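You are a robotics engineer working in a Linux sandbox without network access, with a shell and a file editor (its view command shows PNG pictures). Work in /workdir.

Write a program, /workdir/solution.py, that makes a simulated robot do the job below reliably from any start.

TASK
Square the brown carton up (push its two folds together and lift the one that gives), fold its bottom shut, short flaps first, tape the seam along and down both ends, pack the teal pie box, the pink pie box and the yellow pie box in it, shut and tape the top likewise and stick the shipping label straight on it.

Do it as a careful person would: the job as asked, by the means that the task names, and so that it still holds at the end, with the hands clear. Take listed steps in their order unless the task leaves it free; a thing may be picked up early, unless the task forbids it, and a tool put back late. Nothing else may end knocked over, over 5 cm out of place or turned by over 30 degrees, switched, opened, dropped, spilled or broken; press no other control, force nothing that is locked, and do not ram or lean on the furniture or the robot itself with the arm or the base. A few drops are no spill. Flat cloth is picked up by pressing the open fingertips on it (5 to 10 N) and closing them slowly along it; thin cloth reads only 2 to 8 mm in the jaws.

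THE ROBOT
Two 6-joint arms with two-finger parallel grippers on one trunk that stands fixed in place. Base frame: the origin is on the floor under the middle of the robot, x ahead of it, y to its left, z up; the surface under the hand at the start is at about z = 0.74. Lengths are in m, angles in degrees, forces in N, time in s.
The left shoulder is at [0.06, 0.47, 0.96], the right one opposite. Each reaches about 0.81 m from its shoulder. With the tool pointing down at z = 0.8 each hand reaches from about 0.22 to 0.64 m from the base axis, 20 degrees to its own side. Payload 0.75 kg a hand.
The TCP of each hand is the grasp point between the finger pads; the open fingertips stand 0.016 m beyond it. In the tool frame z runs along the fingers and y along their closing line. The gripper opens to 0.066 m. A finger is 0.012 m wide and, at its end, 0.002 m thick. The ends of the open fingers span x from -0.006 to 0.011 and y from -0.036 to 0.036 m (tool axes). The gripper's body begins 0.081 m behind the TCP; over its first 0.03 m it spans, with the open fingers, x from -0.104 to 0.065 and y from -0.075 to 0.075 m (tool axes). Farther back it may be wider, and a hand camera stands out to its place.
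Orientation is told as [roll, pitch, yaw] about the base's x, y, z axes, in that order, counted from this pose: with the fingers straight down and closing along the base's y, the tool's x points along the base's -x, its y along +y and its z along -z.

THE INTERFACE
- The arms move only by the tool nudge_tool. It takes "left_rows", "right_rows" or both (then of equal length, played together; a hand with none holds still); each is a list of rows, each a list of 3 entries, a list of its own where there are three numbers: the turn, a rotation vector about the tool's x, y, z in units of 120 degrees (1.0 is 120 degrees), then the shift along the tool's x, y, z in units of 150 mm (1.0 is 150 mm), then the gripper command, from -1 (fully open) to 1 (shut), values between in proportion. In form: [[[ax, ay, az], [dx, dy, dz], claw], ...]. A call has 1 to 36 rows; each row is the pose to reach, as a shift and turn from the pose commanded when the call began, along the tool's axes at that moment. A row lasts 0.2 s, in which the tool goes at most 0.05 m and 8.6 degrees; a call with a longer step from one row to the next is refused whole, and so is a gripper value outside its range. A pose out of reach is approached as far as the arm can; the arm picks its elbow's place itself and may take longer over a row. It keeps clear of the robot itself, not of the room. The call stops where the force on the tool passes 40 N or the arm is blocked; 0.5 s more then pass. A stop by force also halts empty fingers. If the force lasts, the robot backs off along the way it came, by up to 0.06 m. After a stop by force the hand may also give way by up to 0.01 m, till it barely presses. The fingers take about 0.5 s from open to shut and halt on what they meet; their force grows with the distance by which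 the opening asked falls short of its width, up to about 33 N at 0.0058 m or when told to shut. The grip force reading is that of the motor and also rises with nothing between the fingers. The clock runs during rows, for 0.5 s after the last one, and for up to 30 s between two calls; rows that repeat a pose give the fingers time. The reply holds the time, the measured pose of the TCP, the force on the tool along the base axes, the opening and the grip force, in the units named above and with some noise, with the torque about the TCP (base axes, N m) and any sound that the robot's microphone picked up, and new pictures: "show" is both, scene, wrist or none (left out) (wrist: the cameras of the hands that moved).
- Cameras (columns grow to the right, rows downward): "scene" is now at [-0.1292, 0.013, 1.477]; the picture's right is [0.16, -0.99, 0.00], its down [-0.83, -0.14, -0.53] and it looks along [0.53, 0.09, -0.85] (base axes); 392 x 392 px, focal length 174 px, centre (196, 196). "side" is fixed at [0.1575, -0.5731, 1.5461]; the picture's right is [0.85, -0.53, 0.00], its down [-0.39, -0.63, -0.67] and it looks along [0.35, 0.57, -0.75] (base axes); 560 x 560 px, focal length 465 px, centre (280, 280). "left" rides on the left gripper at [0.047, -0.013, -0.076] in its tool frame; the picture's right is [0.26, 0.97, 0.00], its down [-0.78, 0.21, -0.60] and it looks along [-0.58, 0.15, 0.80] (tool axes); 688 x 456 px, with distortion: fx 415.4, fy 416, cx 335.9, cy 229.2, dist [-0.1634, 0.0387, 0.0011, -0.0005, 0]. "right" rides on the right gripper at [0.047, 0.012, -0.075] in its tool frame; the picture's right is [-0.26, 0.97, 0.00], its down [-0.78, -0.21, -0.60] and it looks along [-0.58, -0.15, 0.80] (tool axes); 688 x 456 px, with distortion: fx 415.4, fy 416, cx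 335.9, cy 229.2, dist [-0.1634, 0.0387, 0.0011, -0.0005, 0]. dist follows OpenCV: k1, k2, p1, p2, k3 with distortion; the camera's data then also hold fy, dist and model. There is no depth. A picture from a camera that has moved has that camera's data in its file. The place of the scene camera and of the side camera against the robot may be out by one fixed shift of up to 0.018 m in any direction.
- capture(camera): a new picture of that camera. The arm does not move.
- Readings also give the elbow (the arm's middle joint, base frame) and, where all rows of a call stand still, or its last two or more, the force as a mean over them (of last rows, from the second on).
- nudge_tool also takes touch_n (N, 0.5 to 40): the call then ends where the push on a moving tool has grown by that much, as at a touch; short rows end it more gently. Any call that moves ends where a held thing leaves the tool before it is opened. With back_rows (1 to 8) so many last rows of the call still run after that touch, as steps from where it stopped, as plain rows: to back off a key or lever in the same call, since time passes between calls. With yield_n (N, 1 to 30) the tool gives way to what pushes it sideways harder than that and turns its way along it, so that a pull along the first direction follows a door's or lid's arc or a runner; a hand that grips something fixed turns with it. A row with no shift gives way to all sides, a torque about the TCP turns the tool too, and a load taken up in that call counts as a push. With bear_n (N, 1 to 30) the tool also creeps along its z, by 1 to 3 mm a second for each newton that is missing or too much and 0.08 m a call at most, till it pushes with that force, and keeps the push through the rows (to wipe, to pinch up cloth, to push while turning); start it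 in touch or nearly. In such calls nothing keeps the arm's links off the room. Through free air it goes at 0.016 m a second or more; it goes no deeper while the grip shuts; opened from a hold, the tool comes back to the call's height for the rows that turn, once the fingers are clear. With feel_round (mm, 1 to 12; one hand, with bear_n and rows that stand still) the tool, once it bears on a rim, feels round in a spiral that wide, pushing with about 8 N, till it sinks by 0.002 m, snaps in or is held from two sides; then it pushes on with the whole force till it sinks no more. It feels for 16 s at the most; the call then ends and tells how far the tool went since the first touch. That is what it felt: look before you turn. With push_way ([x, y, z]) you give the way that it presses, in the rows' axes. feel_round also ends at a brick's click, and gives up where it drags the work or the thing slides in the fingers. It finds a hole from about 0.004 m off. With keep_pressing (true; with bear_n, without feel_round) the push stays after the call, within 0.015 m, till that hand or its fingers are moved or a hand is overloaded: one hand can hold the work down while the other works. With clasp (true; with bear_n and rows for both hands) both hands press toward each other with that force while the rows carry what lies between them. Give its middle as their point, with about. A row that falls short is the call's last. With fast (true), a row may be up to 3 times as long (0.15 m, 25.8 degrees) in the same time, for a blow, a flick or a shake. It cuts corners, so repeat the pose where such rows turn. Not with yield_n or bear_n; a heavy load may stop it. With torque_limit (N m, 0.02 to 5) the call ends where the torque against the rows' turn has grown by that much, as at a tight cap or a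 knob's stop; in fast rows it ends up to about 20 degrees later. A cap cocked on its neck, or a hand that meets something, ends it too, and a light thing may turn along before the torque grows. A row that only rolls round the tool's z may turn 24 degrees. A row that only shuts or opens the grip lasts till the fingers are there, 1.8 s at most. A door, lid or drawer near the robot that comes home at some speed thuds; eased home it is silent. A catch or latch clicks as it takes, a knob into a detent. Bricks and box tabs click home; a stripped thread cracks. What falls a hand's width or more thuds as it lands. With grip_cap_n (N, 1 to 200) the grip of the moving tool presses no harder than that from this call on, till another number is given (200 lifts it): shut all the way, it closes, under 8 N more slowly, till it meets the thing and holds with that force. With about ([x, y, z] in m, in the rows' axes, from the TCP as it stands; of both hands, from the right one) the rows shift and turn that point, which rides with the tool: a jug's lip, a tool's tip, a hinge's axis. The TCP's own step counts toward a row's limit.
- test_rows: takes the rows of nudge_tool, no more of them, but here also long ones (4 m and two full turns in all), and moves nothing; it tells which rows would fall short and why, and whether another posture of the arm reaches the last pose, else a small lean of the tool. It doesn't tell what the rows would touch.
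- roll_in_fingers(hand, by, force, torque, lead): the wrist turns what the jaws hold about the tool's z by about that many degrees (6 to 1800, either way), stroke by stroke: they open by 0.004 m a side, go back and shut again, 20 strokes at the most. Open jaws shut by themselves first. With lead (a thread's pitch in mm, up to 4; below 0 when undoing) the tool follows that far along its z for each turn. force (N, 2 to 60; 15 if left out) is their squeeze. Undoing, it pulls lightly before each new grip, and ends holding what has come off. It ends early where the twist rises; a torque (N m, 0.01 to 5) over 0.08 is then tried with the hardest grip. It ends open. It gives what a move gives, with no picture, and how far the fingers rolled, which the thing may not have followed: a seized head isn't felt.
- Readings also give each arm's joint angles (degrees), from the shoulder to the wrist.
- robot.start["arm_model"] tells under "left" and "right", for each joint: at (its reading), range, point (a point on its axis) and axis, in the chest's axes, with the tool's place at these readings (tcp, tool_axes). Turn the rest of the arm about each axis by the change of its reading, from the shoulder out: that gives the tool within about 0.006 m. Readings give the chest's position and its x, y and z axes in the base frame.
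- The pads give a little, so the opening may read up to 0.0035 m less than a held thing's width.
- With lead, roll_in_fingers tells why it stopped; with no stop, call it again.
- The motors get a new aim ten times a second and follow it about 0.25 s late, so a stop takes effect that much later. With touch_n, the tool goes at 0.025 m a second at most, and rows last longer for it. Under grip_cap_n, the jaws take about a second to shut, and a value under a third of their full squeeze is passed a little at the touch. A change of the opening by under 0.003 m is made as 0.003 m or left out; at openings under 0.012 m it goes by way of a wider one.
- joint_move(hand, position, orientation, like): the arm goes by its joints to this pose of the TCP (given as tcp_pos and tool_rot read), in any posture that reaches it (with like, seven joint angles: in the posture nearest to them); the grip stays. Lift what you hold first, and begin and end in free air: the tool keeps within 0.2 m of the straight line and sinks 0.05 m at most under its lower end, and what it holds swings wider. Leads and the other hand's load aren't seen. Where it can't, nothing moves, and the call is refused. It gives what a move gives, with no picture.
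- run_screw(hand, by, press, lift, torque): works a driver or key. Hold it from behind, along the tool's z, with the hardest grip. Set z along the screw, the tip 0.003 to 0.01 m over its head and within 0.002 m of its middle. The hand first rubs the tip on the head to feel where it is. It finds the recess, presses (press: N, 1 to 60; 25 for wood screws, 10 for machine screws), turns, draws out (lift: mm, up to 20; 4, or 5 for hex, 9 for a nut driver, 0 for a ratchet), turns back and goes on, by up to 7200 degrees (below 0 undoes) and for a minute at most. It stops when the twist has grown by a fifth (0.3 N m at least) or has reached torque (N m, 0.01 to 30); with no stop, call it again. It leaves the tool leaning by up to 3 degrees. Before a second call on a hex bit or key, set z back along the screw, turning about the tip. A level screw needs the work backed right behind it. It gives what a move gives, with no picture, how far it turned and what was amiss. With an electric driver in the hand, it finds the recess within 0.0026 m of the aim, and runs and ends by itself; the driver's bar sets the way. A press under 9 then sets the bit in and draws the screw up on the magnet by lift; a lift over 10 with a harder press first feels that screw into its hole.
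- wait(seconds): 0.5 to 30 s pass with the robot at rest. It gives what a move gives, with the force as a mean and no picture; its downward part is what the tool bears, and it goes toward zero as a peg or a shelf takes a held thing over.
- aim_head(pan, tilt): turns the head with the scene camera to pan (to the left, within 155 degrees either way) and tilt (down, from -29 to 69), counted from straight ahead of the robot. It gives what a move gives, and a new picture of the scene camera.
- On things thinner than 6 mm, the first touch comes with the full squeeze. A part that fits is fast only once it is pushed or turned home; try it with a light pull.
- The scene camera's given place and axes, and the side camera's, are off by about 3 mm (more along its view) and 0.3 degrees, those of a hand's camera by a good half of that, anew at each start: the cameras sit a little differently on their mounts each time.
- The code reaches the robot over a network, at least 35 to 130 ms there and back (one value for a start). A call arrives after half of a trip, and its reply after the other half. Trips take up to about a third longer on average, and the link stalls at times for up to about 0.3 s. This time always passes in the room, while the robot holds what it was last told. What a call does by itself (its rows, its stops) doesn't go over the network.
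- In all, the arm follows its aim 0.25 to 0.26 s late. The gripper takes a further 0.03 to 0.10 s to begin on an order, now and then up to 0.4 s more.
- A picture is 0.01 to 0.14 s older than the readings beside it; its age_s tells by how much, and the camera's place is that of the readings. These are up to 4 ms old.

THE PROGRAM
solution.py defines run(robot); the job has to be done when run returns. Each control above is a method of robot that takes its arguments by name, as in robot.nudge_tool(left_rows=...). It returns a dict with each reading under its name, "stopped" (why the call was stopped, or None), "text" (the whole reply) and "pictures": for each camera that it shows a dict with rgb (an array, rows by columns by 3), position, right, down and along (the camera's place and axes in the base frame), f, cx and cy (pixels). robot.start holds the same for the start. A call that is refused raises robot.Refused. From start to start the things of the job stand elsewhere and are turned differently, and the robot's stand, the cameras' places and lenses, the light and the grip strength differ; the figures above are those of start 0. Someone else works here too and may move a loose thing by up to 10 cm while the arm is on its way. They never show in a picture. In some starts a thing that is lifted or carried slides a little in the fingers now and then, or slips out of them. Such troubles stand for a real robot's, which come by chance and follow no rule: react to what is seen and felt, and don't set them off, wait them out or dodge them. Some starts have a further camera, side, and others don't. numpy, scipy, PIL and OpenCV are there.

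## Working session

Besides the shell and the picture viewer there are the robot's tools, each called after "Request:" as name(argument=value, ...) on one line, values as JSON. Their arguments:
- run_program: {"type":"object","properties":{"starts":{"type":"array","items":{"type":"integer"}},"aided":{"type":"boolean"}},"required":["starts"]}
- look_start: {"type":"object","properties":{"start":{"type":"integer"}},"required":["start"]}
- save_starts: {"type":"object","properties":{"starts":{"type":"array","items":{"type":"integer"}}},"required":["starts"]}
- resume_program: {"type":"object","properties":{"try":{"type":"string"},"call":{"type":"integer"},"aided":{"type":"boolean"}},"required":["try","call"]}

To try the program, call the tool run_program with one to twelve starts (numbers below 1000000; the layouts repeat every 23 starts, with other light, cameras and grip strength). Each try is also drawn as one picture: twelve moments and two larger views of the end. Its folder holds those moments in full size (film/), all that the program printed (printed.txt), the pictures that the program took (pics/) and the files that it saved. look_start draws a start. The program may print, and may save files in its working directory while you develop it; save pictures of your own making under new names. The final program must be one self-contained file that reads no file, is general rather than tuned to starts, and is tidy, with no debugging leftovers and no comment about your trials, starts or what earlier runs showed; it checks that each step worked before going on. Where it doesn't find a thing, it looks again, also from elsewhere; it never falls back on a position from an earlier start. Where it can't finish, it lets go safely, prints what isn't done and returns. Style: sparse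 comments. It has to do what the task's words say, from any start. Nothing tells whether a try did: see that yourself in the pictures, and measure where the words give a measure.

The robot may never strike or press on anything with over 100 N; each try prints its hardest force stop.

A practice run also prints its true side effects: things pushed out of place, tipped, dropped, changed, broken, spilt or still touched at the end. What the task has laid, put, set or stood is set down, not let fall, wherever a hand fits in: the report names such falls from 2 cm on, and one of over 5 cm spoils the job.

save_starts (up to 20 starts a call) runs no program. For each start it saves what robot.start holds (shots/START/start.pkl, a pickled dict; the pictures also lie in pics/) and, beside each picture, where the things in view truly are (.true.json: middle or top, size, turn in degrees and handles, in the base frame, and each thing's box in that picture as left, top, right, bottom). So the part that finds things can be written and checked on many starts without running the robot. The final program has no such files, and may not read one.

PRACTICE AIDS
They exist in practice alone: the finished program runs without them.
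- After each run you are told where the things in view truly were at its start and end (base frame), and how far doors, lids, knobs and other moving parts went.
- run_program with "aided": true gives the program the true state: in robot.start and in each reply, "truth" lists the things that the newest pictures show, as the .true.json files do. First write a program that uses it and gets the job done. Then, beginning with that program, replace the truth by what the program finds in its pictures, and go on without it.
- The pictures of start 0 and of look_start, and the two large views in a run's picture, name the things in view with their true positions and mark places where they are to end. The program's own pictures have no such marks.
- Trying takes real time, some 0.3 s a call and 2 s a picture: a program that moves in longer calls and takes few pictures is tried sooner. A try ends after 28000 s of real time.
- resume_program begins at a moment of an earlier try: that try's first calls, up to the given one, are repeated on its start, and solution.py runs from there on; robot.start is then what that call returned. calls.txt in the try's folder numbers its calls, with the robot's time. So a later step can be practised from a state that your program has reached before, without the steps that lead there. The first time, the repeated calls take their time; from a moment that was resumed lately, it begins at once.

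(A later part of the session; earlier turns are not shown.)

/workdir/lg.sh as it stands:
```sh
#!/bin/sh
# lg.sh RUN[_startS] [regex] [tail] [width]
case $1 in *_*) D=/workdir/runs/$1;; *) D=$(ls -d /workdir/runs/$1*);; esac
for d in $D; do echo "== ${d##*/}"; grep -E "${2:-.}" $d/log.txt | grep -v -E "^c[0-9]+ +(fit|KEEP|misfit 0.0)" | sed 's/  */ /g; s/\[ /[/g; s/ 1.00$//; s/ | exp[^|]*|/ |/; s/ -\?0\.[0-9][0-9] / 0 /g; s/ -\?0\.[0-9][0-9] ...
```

Request:
run_program(starts=[10,15,19,17,4,20], aided=true)

```text
start 10: the program ran to its end; ended at 190 s after 126 calls; force stops 0; side effects: order carton front bottom is still touched; order carton left bottom is still touched; picture: runs/076_start10/film.png
truly, at the start (base frame, m): brown carton middle [0.374, -0.115, 0.742], turned -76.0 degrees; pie box middle [0.364, 0.15, 0.762], turned -26.0 degrees; brown carton inside top [0.331, -0.126, 0.818], turned -76.0 degrees; pie box middle [0.4, 0.222, 0.762], turned -26.0 degrees; pie box middle [0.435, 0.294, 0.762], turned -26.0 degrees; shipping label middle [0.609, 0.12, 0.815], turned -102.0 degrees; brown carton left bottom flap middle [0.285, -0.106, 0.748], turned to 0.0 degrees (shut 90.0, open 0.0); brown carton front bottom flap middle [0.288, -0.137, 0.742], turned to 0.0 degrees (shut 90.0, open 0.0); brown carton left wall middle [0.367, -0.086, 0.748], turned to 2.0 degrees (shut 90.0, open 0.0); brown carton left top flap middle [0.449, -0.065, 0.748], turned to 0.0 degrees (shut 90.0, open 0.0); order tray middle [0.4, 0.222, 0.745], turned -116.0 degrees; brown carton front top flap middle [0.46, -0.093, 0.742], turned to 0.0 degrees (shut 90.0, open 0.0); brown carton back bottom flap middle [0.325, -0.282, 0.751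], turned to 0.0 degrees (shut 90.0, open 0.0); brown carton back wall middle [0.411, -0.26, 0.751], turned to 178.0 degrees (shut 90.0, open 0.0); brown carton right bottom flap middle [0.336, -0.31, 0.744], turned to -0.0 degrees (shut 90.0, open 0.0); brown carton right wall middle [0.419, -0.289, 0.744], turned to 2.0 degrees (shut 90.0, open 0.0)
truly, at the end (base frame, m): brown carton middle [0.422, -0.045, 1.009], turned 135.0 degrees; pie box middle [0.364, 0.15, 0.762], turned -26.0 degrees; brown carton inside top [0.353, -0.024, 1.06], turned 135.0 degrees; pie box middle [0.4, 0.222, 0.762], turned -26.0 degrees; pie box middle [0.435, 0.294, 0.762], turned -26.0 degrees; shipping label middle [0.609, 0.12, 0.815], turned -102.0 degrees; brown carton front bottom flap middle [0.424, 0.032, 1.051], turned to -5.5 degrees (shut 90.0, open 0.0); brown carton left bottom flap middle [0.392, -0.012, 1.12], turned to -0.5 degrees (shut 90.0, open 0.0); brown carton left top flap middle [0.394, -0.158, 1.034], turned to 1.2 degrees (shut 90.0, open 0.0); brown carton back bottom flap middle [0.272, 0.047, 1.023], turned to 0.0 degrees (shut 90.0, open 0.0); brown carton left wall middle [0.393, -0.085, 1.077], turned to 50.1 degrees (shut 90.0, open 0.0); brown carton right bottom flap middle [0.301, 0.083, 0.953], turned to 1.2 degrees (shut 90.0, open 0.0); brown carton back wall middle [0.273, -0.03, 0.978], turned to 129.9 degrees (shut 90.0, open 0.0); brown carton right wall middle [0.301, 0.01, 0.91], turned to 50.1 degrees (shut 90.0, open 0.0); brown carton front top flap middle [0.422, -0.123, 0.964], turned to 1.1 degrees (shut 90.0, open 0.0); brown carton back top flap middle [0.273, -0.107, 0.934], turned to -1.1 degrees (shut 90.0, open 0.0)
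truly, parts that move: brown carton left bottom flap turns from 90 (shut) to 0 (open) degrees: 0 at the start, -0.5 to 0 on the way, -0.5 at the end; brown carton front bottom flap turns from 90 (shut) to 0 (open) degrees: 0 at the start, -7.2 to 1.7 on the way, -5.5 at the end; brown carton left wall turns from 90 (shut) to 0 (open) degrees: 2 at the start, 2 to 123.8 on the way, 50.1 at the end; brown carton left top flap turns from 90 (shut) to 0 (open) degrees: 0 at the start, 0 to 1.3 on the way, 1.2 at the end; brown carton front top flap turns from 90 (shut) to 0 (open) degrees: 0 at the start, 0 to 1.2 on the way, 1.1 at the end; brown carton back bottom flap turns from 90 (shut) to 0 (open) degrees: 0 at the start, 0 to 0 on the way, 0 at the end; brown carton back wall turns from 90 (shut) to 0 (open) degrees: 178 at the start, 56.2 to 178 on the way, 129.9 at the end; brown carton right bottom flap turns from 90 (shut) to 0 (open) degrees: -0 at the start, -0 to 3.7 on the way, 1.2 at the end
Trouble: the carton was not recognised.
Trouble: the carton was not recognised.
Trouble: the carton was not recognised.

start 15: the program ran to its end; ended at 902 s after 530 calls; force stops 3, the hardest at 48 N; side effects: none; picture: runs/076_start15/film.png
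truly, at the start (base frame, m): brown carton middle [0.394, -0.13, 0.742], turned -44.0 degrees; pie box middle [0.454, 0.217, 0.762], turned 93.0 degrees; brown carton inside top [0.363, -0.162, 0.818], turned -44.0 degrees; pie box middle [0.375, 0.213, 0.762], turned 93.0 degrees; pie box middle [0.295, 0.209, 0.762], turned 93.0 degrees; shipping label middle [0.557, 0.175, 0.815], turned -90.0 degrees; order tray middle [0.375, 0.213, 0.745], turned 3.0 degrees; brown carton left bottom flap middle [0.314, -0.17, 0.748], turned to 0.0 degrees (shut 90.0, open 0.0); brown carton left wall middle [0.373, -0.109, 0.748], turned to 2.0 degrees (shut 90.0, open 0.0); brown carton front bottom flap middle [0.333, -0.194, 0.742], turned to 0.0 degrees (shut 90.0, open 0.0); label feeder middle [0.583, 0.175, 0.777], turned -90.0 degrees; brown carton left top flap middle [0.432, -0.048, 0.748], turned to 0.0 degrees (shut 90.0, open 0.0); brown carton front top flap middle [0.456, -0.066, 0.742], turned to 0.0 degrees (shut 90.0, open 0.0); brown carton back bottom flap middle [0.44, -0.298, 0.751], turned to 0.0 degrees (shut 90.0, open 0.0); brown carton back wall middle [0.502, -0.234, 0.751], turned to 178.0 degrees (shut 90.0, open 0.0); brown carton back top flap middle [0.564, -0.171, 0.751], turned to 0.0 degrees (shut 90.0, open 0.0)
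truly, at the end (base frame, m): brown carton middle [0.348, -0.124, 0.792], turned -179.0 degrees; pie box middle [0.454, 0.217, 0.762], turned 93.0 degrees; brown carton inside top [0.347, -0.047, 0.749], turned -179.0 degrees; pie box middle [0.375, 0.213, 0.762], turned 93.0 degrees; pie box middle [0.295, 0.209, 0.762], turned 93.0 degrees; shipping label middle [0.557, 0.175, 0.815], turned -90.0 degrees; order tray middle [0.375, 0.213, 0.745], turned 3.0 degrees; label feeder middle [0.583, 0.175, 0.777], turned -90.0 degrees; brown carton back wall middle [0.339, 0.029, 0.795], turned to 92.6 degrees (shut 90.0, open 0.0); brown carton front top flap middle [0.348, -0.154, 0.868], turned to -47.2 degrees (shut 90.0, open 0.0); brown carton back top flap middle [0.339, 0.028, 0.884], turned to -1.4 degrees (shut 90.0, open 0.0); brown carton back bottom flap middle [0.339, -0.008, 0.743], turned to 88.9 degrees (shut 90.0, open 0.0); brown carton left wall middle [0.45, -0.046, 0.794], turned to 87.4 degrees (shut 90.0, open 0.0); brown carton left bottom flap middle [0.412, -0.047, 0.747], turned to 89.7 degrees (shut 90.0, open 0.0); brown carton right top flap middle [0.237, -0.051, 0.879], turned to -0.0 degrees (shut 90.0, open 0.0); brown carton left top flap middle [0.45, -0.048, 0.879], turned to 0.0 degrees (shut 90.0, open 0.0)
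truly, parts that move: brown carton left bottom flap turns from 90 (shut) to 0 (open) degrees: 0 at the start, 0 to 123.4 on the way, 89.7 at the end; brown carton left wall turns from 90 (shut) to 0 (open) degrees: 2 at the start, 2 to 124.6 on the way, 87.4 at the end; brown carton front bottom flap turns from 90 (shut) to 0 (open) degrees: 0 at the start, -1.6 to 90.3 on the way, 88.8 at the end; brown carton left top flap turns from 90 (shut) to 0 (open) degrees: 0 at the start, 0 to 0 on the way, 0 at the end; brown carton front top flap turns from 90 (shut) to 0 (open) degrees: 0 at the start, -51.8 to 2.7 on the way, -47.2 at the end; brown carton back bottom flap turns from 90 (shut) to 0 (open) degrees: 0 at the start, -1.6 to 90.3 on the way, 88.9 at the end; brown carton back wall turns from 90 (shut) to 0 (open) degrees: 178 at the start, 55.4 to 178 on the way, 92.6 at the end; brown carton back top flap turns from 90 (shut) to 0 (open) degrees: 0 at the start, -1.8 to 4.9 on the way, -1.4 at the end
Trouble: the tape is not complete.
Trouble: a move was stopped: stopped in row 2 (left hand): the force on the tool passed its limit at 40 N (the readings are from after the stop); the commanded pose is now the measured one.
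Trouble: a move was stopped: stopped in row 2 (left hand): the force on the tool passed its limit at 46 N (the readings are from after the stop); the commanded pose is now the measured one.

start 19: the program ran to its end; ended at 607 s after 371 calls; force stops 0; side effects: none; picture: runs/076_start19/film.png
truly, at the start (base frame, m): brown carton middle [0.498, -0.134, 0.742], turned -120.0 degrees; pie box middle [0.447, 0.099, 0.762], turned -3.0 degrees; brown carton inside top [0.459, -0.111, 0.818], turned -120.0 degrees; pie box middle [0.451, 0.179, 0.762], turned -3.0 degrees; pie box middle [0.456, 0.259, 0.762], turned -3.0 degrees; shipping label middle [0.658, 0.121, 0.815], turned -77.0 degrees; brown carton back bottom flap middle [0.345, -0.218, 0.751], turned to 0.0 degrees (shut 90.0, open 0.0); brown carton front bottom flap middle [0.421, -0.089, 0.742], turned to 0.0 degrees (shut 90.0, open 0.0); brown carton left bottom flap middle [0.44, -0.065, 0.748], turned to 0.0 degrees (shut 90.0, open 0.0); brown carton right bottom flap middle [0.334, -0.246, 0.744], turned to -0.0 degrees (shut 90.0, open 0.0); brown carton back wall middle [0.422, -0.263, 0.751], turned to 178.0 degrees (shut 90.0, open 0.0); brown carton left wall middle [0.513, -0.108, 0.748], turned to 2.0 degrees (shut 90.0, open 0.0); brown carton back top flap middle [0.499, -0.308, 0.751], turned to 0.0 degrees (shut 90.0, open 0.0); brown carton left top flap middle [0.586, -0.15, 0.748], turned to 0.0 degrees (shut 90.0, open 0.0); brown carton front top flap middle [0.574, -0.178, 0.742], turned to 0.0 degrees (shut 90.0, open 0.0); order tray middle [0.451, 0.179, 0.745], turned -93.0 degrees
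truly, at the end (base frame, m): brown carton middle [0.468, -0.096, 0.866], turned 0.0 degrees; pie box middle [0.447, 0.11, 0.762], turned 1.0 degrees; brown carton inside top [0.467, -0.019, 0.911], turned 0.0 degrees; pie box middle [0.452, 0.183, 0.762], turned -4.0 degrees; pie box middle [0.457, 0.263, 0.762], turned -4.0 degrees; shipping label middle [0.658, 0.121, 0.815], turned -77.0 degrees; brown carton left bottom flap middle [0.402, -0.021, 0.913], turned to 90.0 degrees (shut 90.0, open 0.0); brown carton left wall middle [0.364, -0.019, 0.866], turned to 87.4 degrees (shut 90.0, open 0.0); brown carton back bottom flap middle [0.474, 0.02, 0.917], turned to 90.3 degrees (shut 90.0, open 0.0); brown carton back wall middle [0.474, 0.058, 0.866], turned to 92.6 degrees (shut 90.0, open 0.0); brown carton front bottom flap middle [0.468, -0.058, 0.917], turned to 90.2 degrees (shut 90.0, open 0.0); brown carton left top flap middle [0.364, -0.019, 0.782], turned to -0.0 degrees (shut 90.0, open 0.0); brown carton right bottom flap middle [0.539, -0.017, 0.913], turned to 90.0 degrees (shut 90.0, open 0.0); brown carton back top flap middle [0.474, 0.057, 0.778], turned to 1.7 degrees (shut 90.0, open 0.0); brown carton right wall middle [0.578, -0.019, 0.866], turned to 87.4 degrees (shut 90.0, open 0.0); brown carton front top flap middle [0.468, -0.095, 0.778], turned to 1.7 degrees (shut 90.0, open 0.0)
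truly, parts that move: brown carton back bottom flap turns from 90 (shut) to 0 (open) degrees: 0 at the start, -1.6 to 90.3 on the way, 90.3 at the end; brown carton front bottom flap turns from 90 (shut) to 0 (open) degrees: 0 at the start, -1.2 to 90.3 on the way, 90.2 at the end; brown carton left bottom flap turns from 90 (shut) to 0 (open) degrees: 0 at the start, -0.1 to 123.8 on the way, 90 at the end; brown carton right bottom flap turns from 90 (shut) to 0 (open) degrees: -0 at the start, -0 to 106.2 on the way, 90 at the end; brown carton back wall turns from 90 (shut) to 0 (open) degrees: 178 at the start, 55.6 to 178 on the way, 92.6 at the end; brown carton left wall turns from 90 (shut) to 0 (open) degrees: 2 at the start, 2 to 124.4 on the way, 87.4 at the end; brown carton back top flap turns from 90 (shut) to 0 (open) degrees: 0 at the start, -0.1 to 4.8 on the way, 1.7 at the end; brown carton left top flap turns from 90 (shut) to 0 (open) degrees: 0 at the start, 0 to 0 on the way, -0 at the end
Trouble: a move was refused: it found no way there; nothing moved.
Trouble: the right hand cannot reach its place.
Trouble: the right hand cannot reach its place.

start 17: the program ran to its end; ended at 714 s after 427 calls; force stops 1, the hardest at 40 N; side effects: order chocolate is still touched; picture: runs/076_start17/film.png
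truly, at the start (base frame, m): brown carton middle [0.454, -0.095, 0.742], turned -94.0 degrees; pie box middle [0.512, 0.239, 0.762], turned 83.0 degrees; brown carton inside top [0.409, -0.092, 0.818], turned -94.0 degrees; pie box middle [0.432, 0.248, 0.762], turned 83.0 degrees; pie box middle [0.353, 0.257, 0.762], turned 83.0 degrees; shipping label middle [0.615, 0.063, 0.815], turned -91.0 degrees; brown carton left bottom flap middle [0.371, -0.059, 0.748], turned to 0.0 degrees (shut 90.0, open 0.0); brown carton front bottom flap middle [0.365, -0.089, 0.742], turned to 0.0 degrees (shut 90.0, open 0.0); brown carton left wall middle [0.456, -0.065, 0.748], turned to 2.0 degrees (shut 90.0, open 0.0); order tray middle [0.432, 0.248, 0.745], turned -7.0 degrees; brown carton back bottom flap middle [0.356, -0.239, 0.751], turned to 0.0 degrees (shut 90.0, open 0.0); brown carton left top flap middle [0.541, -0.07, 0.748], turned to 0.0 degrees (shut 90.0, open 0.0); brown carton back wall middle [0.444, -0.244, 0.751], turned to 178.0 degrees (shut 90.0, open 0.0); brown carton front top flap middle [0.543, -0.1, 0.742], turned to 0.0 degrees (shut 90.0, open 0.0); brown carton right bottom flap middle [0.358, -0.269, 0.744], turned to -0.0 degrees (shut 90.0, open 0.0); brown carton right wall middle [0.442, -0.275, 0.744], turned to 2.0 degrees (shut 90.0, open 0.0)
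truly, at the end (base frame, m): brown carton middle [0.343, -0.119, 0.792], turned 180.0 degrees; pie box middle [0.498, 0.266, 0.761], turned 84.0 degrees; brown carton inside top [0.343, -0.042, 0.748], turned 180.0 degrees; pie box middle [0.433, 0.248, 0.762], turned 83.0 degrees; pie box middle [0.353, 0.257, 0.762], turned 83.0 degrees; shipping label middle [0.615, 0.063, 0.815], turned -91.0 degrees; order tray middle [0.433, 0.248, 0.745], turned -7.0 degrees; label feeder middle [0.641, 0.063, 0.777], turned -91.0 degrees; brown carton front top flap middle [0.342, -0.146, 0.87], turned to -46.0 degrees (shut 90.0, open 0.0); brown carton right top flap middle [0.233, -0.042, 0.877], turned to -0.0 degrees (shut 90.0, open 0.0); brown carton back wall middle [0.337, 0.035, 0.792], turned to 92.6 degrees (shut 90.0, open 0.0); brown carton back top flap middle [0.337, 0.035, 0.881], turned to 0.1 degrees (shut 90.0, open 0.0); brown carton left wall middle [0.447, -0.043, 0.792], turned to 87.4 degrees (shut 90.0, open 0.0); brown carton left top flap middle [0.442, -0.043, 0.877], turned to 7.7 degrees (shut 90.0, open 0.0); brown carton left bottom flap middle [0.408, -0.044, 0.746], turned to 89.8 degrees (shut 90.0, open 0.0); brown carton back bottom flap middle [0.337, -0.004, 0.742], turned to 90.1 degrees (shut 90.0, open 0.0)
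truly, parts that move: brown carton left bottom flap turns from 90 (shut) to 0 (open) degrees: 0 at the start, 0 to 120.5 on the way, 89.8 at the end; brown carton front bottom flap turns from 90 (shut) to 0 (open) degrees: 0 at the start, -1.3 to 90.3 on the way, 90.1 at the end; brown carton left wall turns from 90 (shut) to 0 (open) degrees: 2 at the start, 2 to 122.1 on the way, 87.4 at the end; brown carton back bottom flap turns from 90 (shut) to 0 (open) degrees: 0 at the start, -1.7 to 90.3 on the way, 90.1 at the end; brown carton left top flap turns from 90 (shut) to 0 (open) degrees: 0 at the start, 0 to 22.6 on the way, 7.7 at the end; brown carton back wall turns from 90 (shut) to 0 (open) degrees: 178 at the start, 57.9 to 178 on the way, 92.6 at the end; brown carton front top flap turns from 90 (shut) to 0 (open) degrees: 0 at the start, -50.5 to 2.4 on the way, -46 at the end; brown carton right bottom flap turns from 90 (shut) to 0 (open) degrees: -0 at the start, -0 to 108.2 on the way, 89.8 at the end
Trouble: a hand met something on its way.
Trouble: a hand met something on its way.
Trouble: a move was stopped: stopped in row 2 (left hand): the force on the tool passed its limit at 40 N (the readings are from after the stop); the commanded pose is now the measured one.

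start 4: the program ran to its end; ended at 193 s after 113 calls; force stops 0; side effects: none; picture: runs/076_start4/film.png
truly, at the start (base frame, m): brown carton middle [0.461, -0.075, 0.742], turned -87.0 degrees; pie box middle [0.454, 0.265, 0.762], turned 175.0 degrees; brown carton inside top [0.417, -0.078, 0.818], turned -87.0 degrees; pie box middle [0.447, 0.185, 0.762], turned 175.0 degrees; pie box middle [0.441, 0.106, 0.762], turned 175.0 degrees; shipping label middle [0.625, 0.059, 0.815], turned -72.0 degrees; brown carton left bottom flap middle [0.375, -0.05, 0.748], turned to 0.0 degrees (shut 90.0, open 0.0); order tray middle [0.447, 0.185, 0.745], turned 85.0 degrees; brown carton front bottom flap middle [0.373, -0.081, 0.742], turned to 0.0 degrees (shut 90.0, open 0.0); brown carton back bottom flap middle [0.381, -0.23, 0.751], turned to 0.0 degrees (shut 90.0, open 0.0); brown carton left wall middle [0.459, -0.045, 0.748], turned to 2.0 degrees (shut 90.0, open 0.0); brown carton right bottom flap middle [0.387, -0.26, 0.744], turned to -0.0 degrees (shut 90.0, open 0.0); brown carton back wall middle [0.47, -0.225, 0.751], turned to 178.0 degrees (shut 90.0, open 0.0); brown carton left top flap middle [0.544, -0.04, 0.748], turned to 0.0 degrees (shut 90.0, open 0.0); brown carton right wall middle [0.472, -0.255, 0.744], turned to 2.0 degrees (shut 90.0, open 0.0); brown carton front top flap middle [0.55, -0.07, 0.742], turned to 0.0 degrees (shut 90.0, open 0.0)
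truly, at the end (base frame, m): brown carton middle [0.461, -0.075, 0.742], turned -87.0 degrees; pie box middle [0.454, 0.265, 0.762], turned 175.0 degrees; brown carton inside top [0.417, -0.078, 0.818], turned -87.0 degrees; pie box middle [0.447, 0.185, 0.762], turned 175.0 degrees; pie box middle [0.441, 0.106, 0.762], turned 175.0 degrees; shipping label middle [0.625, 0.059, 0.815], turned -72.0 degrees; brown carton right bottom flap middle [0.387, -0.26, 0.744], turned to -0.0 degrees (shut 90.0, open 0.0); brown carton back bottom flap middle [0.381, -0.23, 0.751], turned to 0.0 degrees (shut 90.0, open 0.0); brown carton right wall middle [0.472, -0.255, 0.744], turned to 2.0 degrees (shut 90.0, open 0.0); brown carton left bottom flap middle [0.375, -0.05, 0.748], turned to 0.0 degrees (shut 90.0, open 0.0); brown carton front bottom flap middle [0.373, -0.081, 0.742], turned to 0.0 degrees (shut 90.0, open 0.0); brown carton back wall middle [0.47, -0.225, 0.751], turned to 178.0 degrees (shut 90.0, open 0.0); red tape gun middle [0.458, -0.506, 0.773], turned -20.0 degrees; tool tray middle [0.458, -0.506, 0.745], turned -110.0 degrees; brown carton right top flap middle [0.557, -0.25, 0.744], turned to -0.0 degrees (shut 90.0, open 0.0); brown carton left wall middle [0.459, -0.045, 0.748], turned to 2.0 degrees (shut 90.0, open 0.0)
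truly, parts that move: brown carton left bottom flap turns from 90 (shut) to 0 (open) degrees: 0 at the start, 0 to 0 on the way, 0 at the end; brown carton front bottom flap turns from 90 (shut) to 0 (open) degrees: 0 at the start, 0 to 0 on the way, 0 at the end; brown carton back bottom flap turns from 90 (shut) to 0 (open) degrees: 0 at the start, 0 to 0 on the way, 0 at the end; brown carton left wall turns from 90 (shut) to 0 (open) degrees: 2 at the start, 2 to 2 on the way, 2 at the end; brown carton right bottom flap turns from 90 (shut) to 0 (open) degrees: -0 at the start, -0 to -0 on the way, -0 at the end; brown carton back wall turns from 90 (shut) to 0 (open) degrees: 178 at the start, 178 to 178 on the way, 178 at the end; brown carton left top flap turns from 90 (shut) to 0 (open) degrees: 0 at the start, 0 to 0 on the way, 0 at the end; brown carton right wall turns from 90 (shut) to 0 (open) degrees: 2 at the start, 2 to 2 on the way, 2 at the end
Trouble: a hand met something on its way.
Trouble: a hand met something on its way.
Trouble: a hand met something on its way.

start 20: the program ran to its end; ended at 1268 s after 711 calls; force stops 0; side effects: none; picture: runs/076_start20/film.png
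truly, at the start (base frame, m): brown carton middle [0.488, -0.084, 0.742], turned -112.0 degrees; pie box middle [0.43, 0.125, 0.762], turned 0.0 degrees; brown carton inside top [0.447, -0.068, 0.818], turned -112.0 degrees; pie box middle [0.43, 0.205, 0.762], turned 0.0 degrees; pie box middle [0.43, 0.285, 0.762], turned 0.0 degrees; shipping label middle [0.62, 0.16, 0.815], turned -90.0 degrees; brown carton left bottom flap middle [0.421, -0.024, 0.748], turned to 0.0 degrees (shut 90.0, open 0.0); brown carton front bottom flap middle [0.406, -0.051, 0.742], turned to 0.0 degrees (shut 90.0, open 0.0); brown carton back bottom flap middle [0.349, -0.19, 0.751], turned to 0.0 degrees (shut 90.0, open 0.0); brown carton left wall middle [0.499, -0.057, 0.748], turned to 2.0 degrees (shut 90.0, open 0.0); brown carton right bottom flap middle [0.341, -0.219, 0.744], turned to -0.0 degrees (shut 90.0, open 0.0); brown carton back wall middle [0.431, -0.223, 0.751], turned to 178.0 degrees (shut 90.0, open 0.0); order tray middle [0.43, 0.205, 0.745], turned -90.0 degrees; brown carton right wall middle [0.42, -0.251, 0.744], turned to 2.0 degrees (shut 90.0, open 0.0); brown carton left top flap middle [0.578, -0.089, 0.748], turned to 0.0 degrees (shut 90.0, open 0.0); brown carton front top flap middle [0.57, -0.118, 0.742], turned to 0.0 degrees (shut 90.0, open 0.0)
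truly, at the end (base frame, m): brown carton middle [0.334, -0.161, 0.792], turned 158.0 degrees; pie box middle [0.427, -0.116, 0.765], turned 68.0 degrees; brown carton inside top [0.363, -0.089, 0.748], turned 158.0 degrees; pie box middle [0.289, -0.057, 0.765], turned 71.0 degrees; pie box middle [0.359, -0.088, 0.762], turned 68.0 degrees; shipping label middle [0.37, -0.051, 0.845], turned -113.0 degrees; red tape gun middle [0.509, -0.485, 0.775], turned -6.0 degrees; tool tray middle [0.5, -0.471, 0.745], turned -90.0 degrees; brown carton front top flap middle [0.349, -0.125, 0.843], turned to 90.2 degrees (shut 90.0, open 0.0); brown carton left top flap middle [0.423, -0.115, 0.839], turned to 89.9 degrees (shut 90.0, open 0.0); order tray middle [0.43, 0.205, 0.745], turned -90.0 degrees; brown carton left wall middle [0.459, -0.128, 0.792], turned to 87.4 degrees (shut 90.0, open 0.0)
truly, parts that move: brown carton left bottom flap turns from 90 (shut) to 0 (open) degrees: 0 at the start, 0 to 125.2 on the way, 89.7 at the end; brown carton front bottom flap turns from 90 (shut) to 0 (open) degrees: 0 at the start, -1.5 to 90.3 on the way, 90 at the end; brown carton back bottom flap turns from 90 (shut) to 0 (open) degrees: 0 at the start, -1.6 to 90.3 on the way, 90 at the end; brown carton left wall turns from 90 (shut) to 0 (open) degrees: 2 at the start, 2 to 124.6 on the way, 87.4 at the end; brown carton right bottom flap turns from 90 (shut) to 0 (open) degrees: -0 at the start, -0 to 105.2 on the way, 89.7 at the end; brown carton back wall turns from 90 (shut) to 0 (open) degrees: 178 at the start, 55.4 to 178 on the way, 92.6 at the end; brown carton right wall turns from 90 (shut) to 0 (open) degrees: 2 at the start, 2 to 124.6 on the way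, 87.4 at the end; brown carton left top flap turns from 90 (shut) to 0 (open) degrees: 0 at the start, 0 to 125.4 on the way, 89.9 at the end
The carton is packed, taped and labelled.
```

```bash
cd /workdir && wc -l src/*.py && ./lg.sh 076 'TROUBLE|STOP|taped|inside|shifted|REFUSED|on top' 14 200
```

```text
   202 src/a_base.py
   273 src/b_motion.py
   307 src/c_vision.py
    89 src/d_carton.py
    86 src/e_things.py
   125 src/f_bot.py
   211 src/g_survey.py
   204 src/h_square.py
   258 src/i_fold.py
   190 src/j_tape.py
   183 src/k_pack.py
    99 src/l_label.py
    45 src/m_main.py
  2272 total
== 076_start10
c110 TROUBLE square_up the carton was not recognised [1437, 1381, 2361, 1277]
c117 TROUBLE square_up the carton was not recognised [2361, 1277]
c124 TROUBLE square_up the carton was not recognised [2361, 1277]
== 076_start15
c252 STOP row 7 (right hand): the force on the tool passed its limit at 48 N (the readings are from after the stop)
c252 GUN TROUBLE a move was stopped: row 7 (right hand): the force on the tool passed its limit at 48 N (t
c322 taped False
c322 TROUBLE shut_tape the tape is not complete [1943]
c355 taped False
c429 taped True
c459 inside [] []
c503 STOP row 2 (left hand): the force on the tool passed its limit at 40 N (the readings are from after the stop)
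c503 TROUBLE open_for_packing a move was stopped: row 2 (left hand): the force on the tool passed its limit at 40 N (the readings [2112, 2069, 2034]
c520 inside [] []
c528 STOP row 2 (left hand): the force on the tool passed its limit at 46 N (the readings are from after the stop)
c528 TROUBLE open_for_packing a move was stopped: row 2 (left hand): the force on the tool passed its limit at 46 N (the readings [2112, 2069, 2034]
== 076_start17
c83 TROUBLE square_up a hand met something on its way [1437, 1371]
c106 TROUBLE square_up a hand met something on its way [1437, 1371]
c349 taped True
c378 inside [] []
c425 STOP row 2 (left hand): the force on the tool passed its limit at 40 N (the readings are from after the stop)
c425 TROUBLE open_for_packing a move was stopped: row 2 (left hand): the force on the tool passed its limit at 40 N (the readings [2112, 2069, 2034]
== 076_start19
c282 REFUSED joint_move it found no way there; nothing moved
c282 GUN TROUBLE a move was refused: it found no way there; nothing moved
c346 REFUSED joint_move it found no way there; nothing moved
c346 TROUBLE shut_tape a move was refused: it found no way there; nothing moved [1942, 2384, 1845, 1076]
c357 TROUBLE bring_to_work the right hand cannot reach its place [1684, 1658, 1057]
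c369 TROUBLE bring_to_work the right hand cannot reach its place [1684, 1658, 1057]
== 076_start20
c256 REFUSED joint_move it found no way there; nothing moved
c256 GUN TROUBLE a move was refused: it found no way there; nothing moved
c326 taped True
c355 inside [] []
c417 inside ['teal'] [[54, 0, 23]]
c446 inside ['teal', 'pink'] [[54, -1, 23], [-54, -1, 23]]
c470 shifted 0.014
c483 inside ['teal', 'pink', 'yellow'] [[73, 2, 23], [-75, -1, 23], [0, 2, 20]]
c639 taped True
c683 on top 4 37 -1 | true 4 37 -1
c709 on top 5 38 -1 | true 5 38 -1
== 076_start4
c65 TROUBLE square_up a hand met something on its way [1437, 1371]
c88 TROUBLE square_up a hand met something on its way [1437, 1371]
c111 TROUBLE square_up a hand met something on its way [1437, 1371]
```

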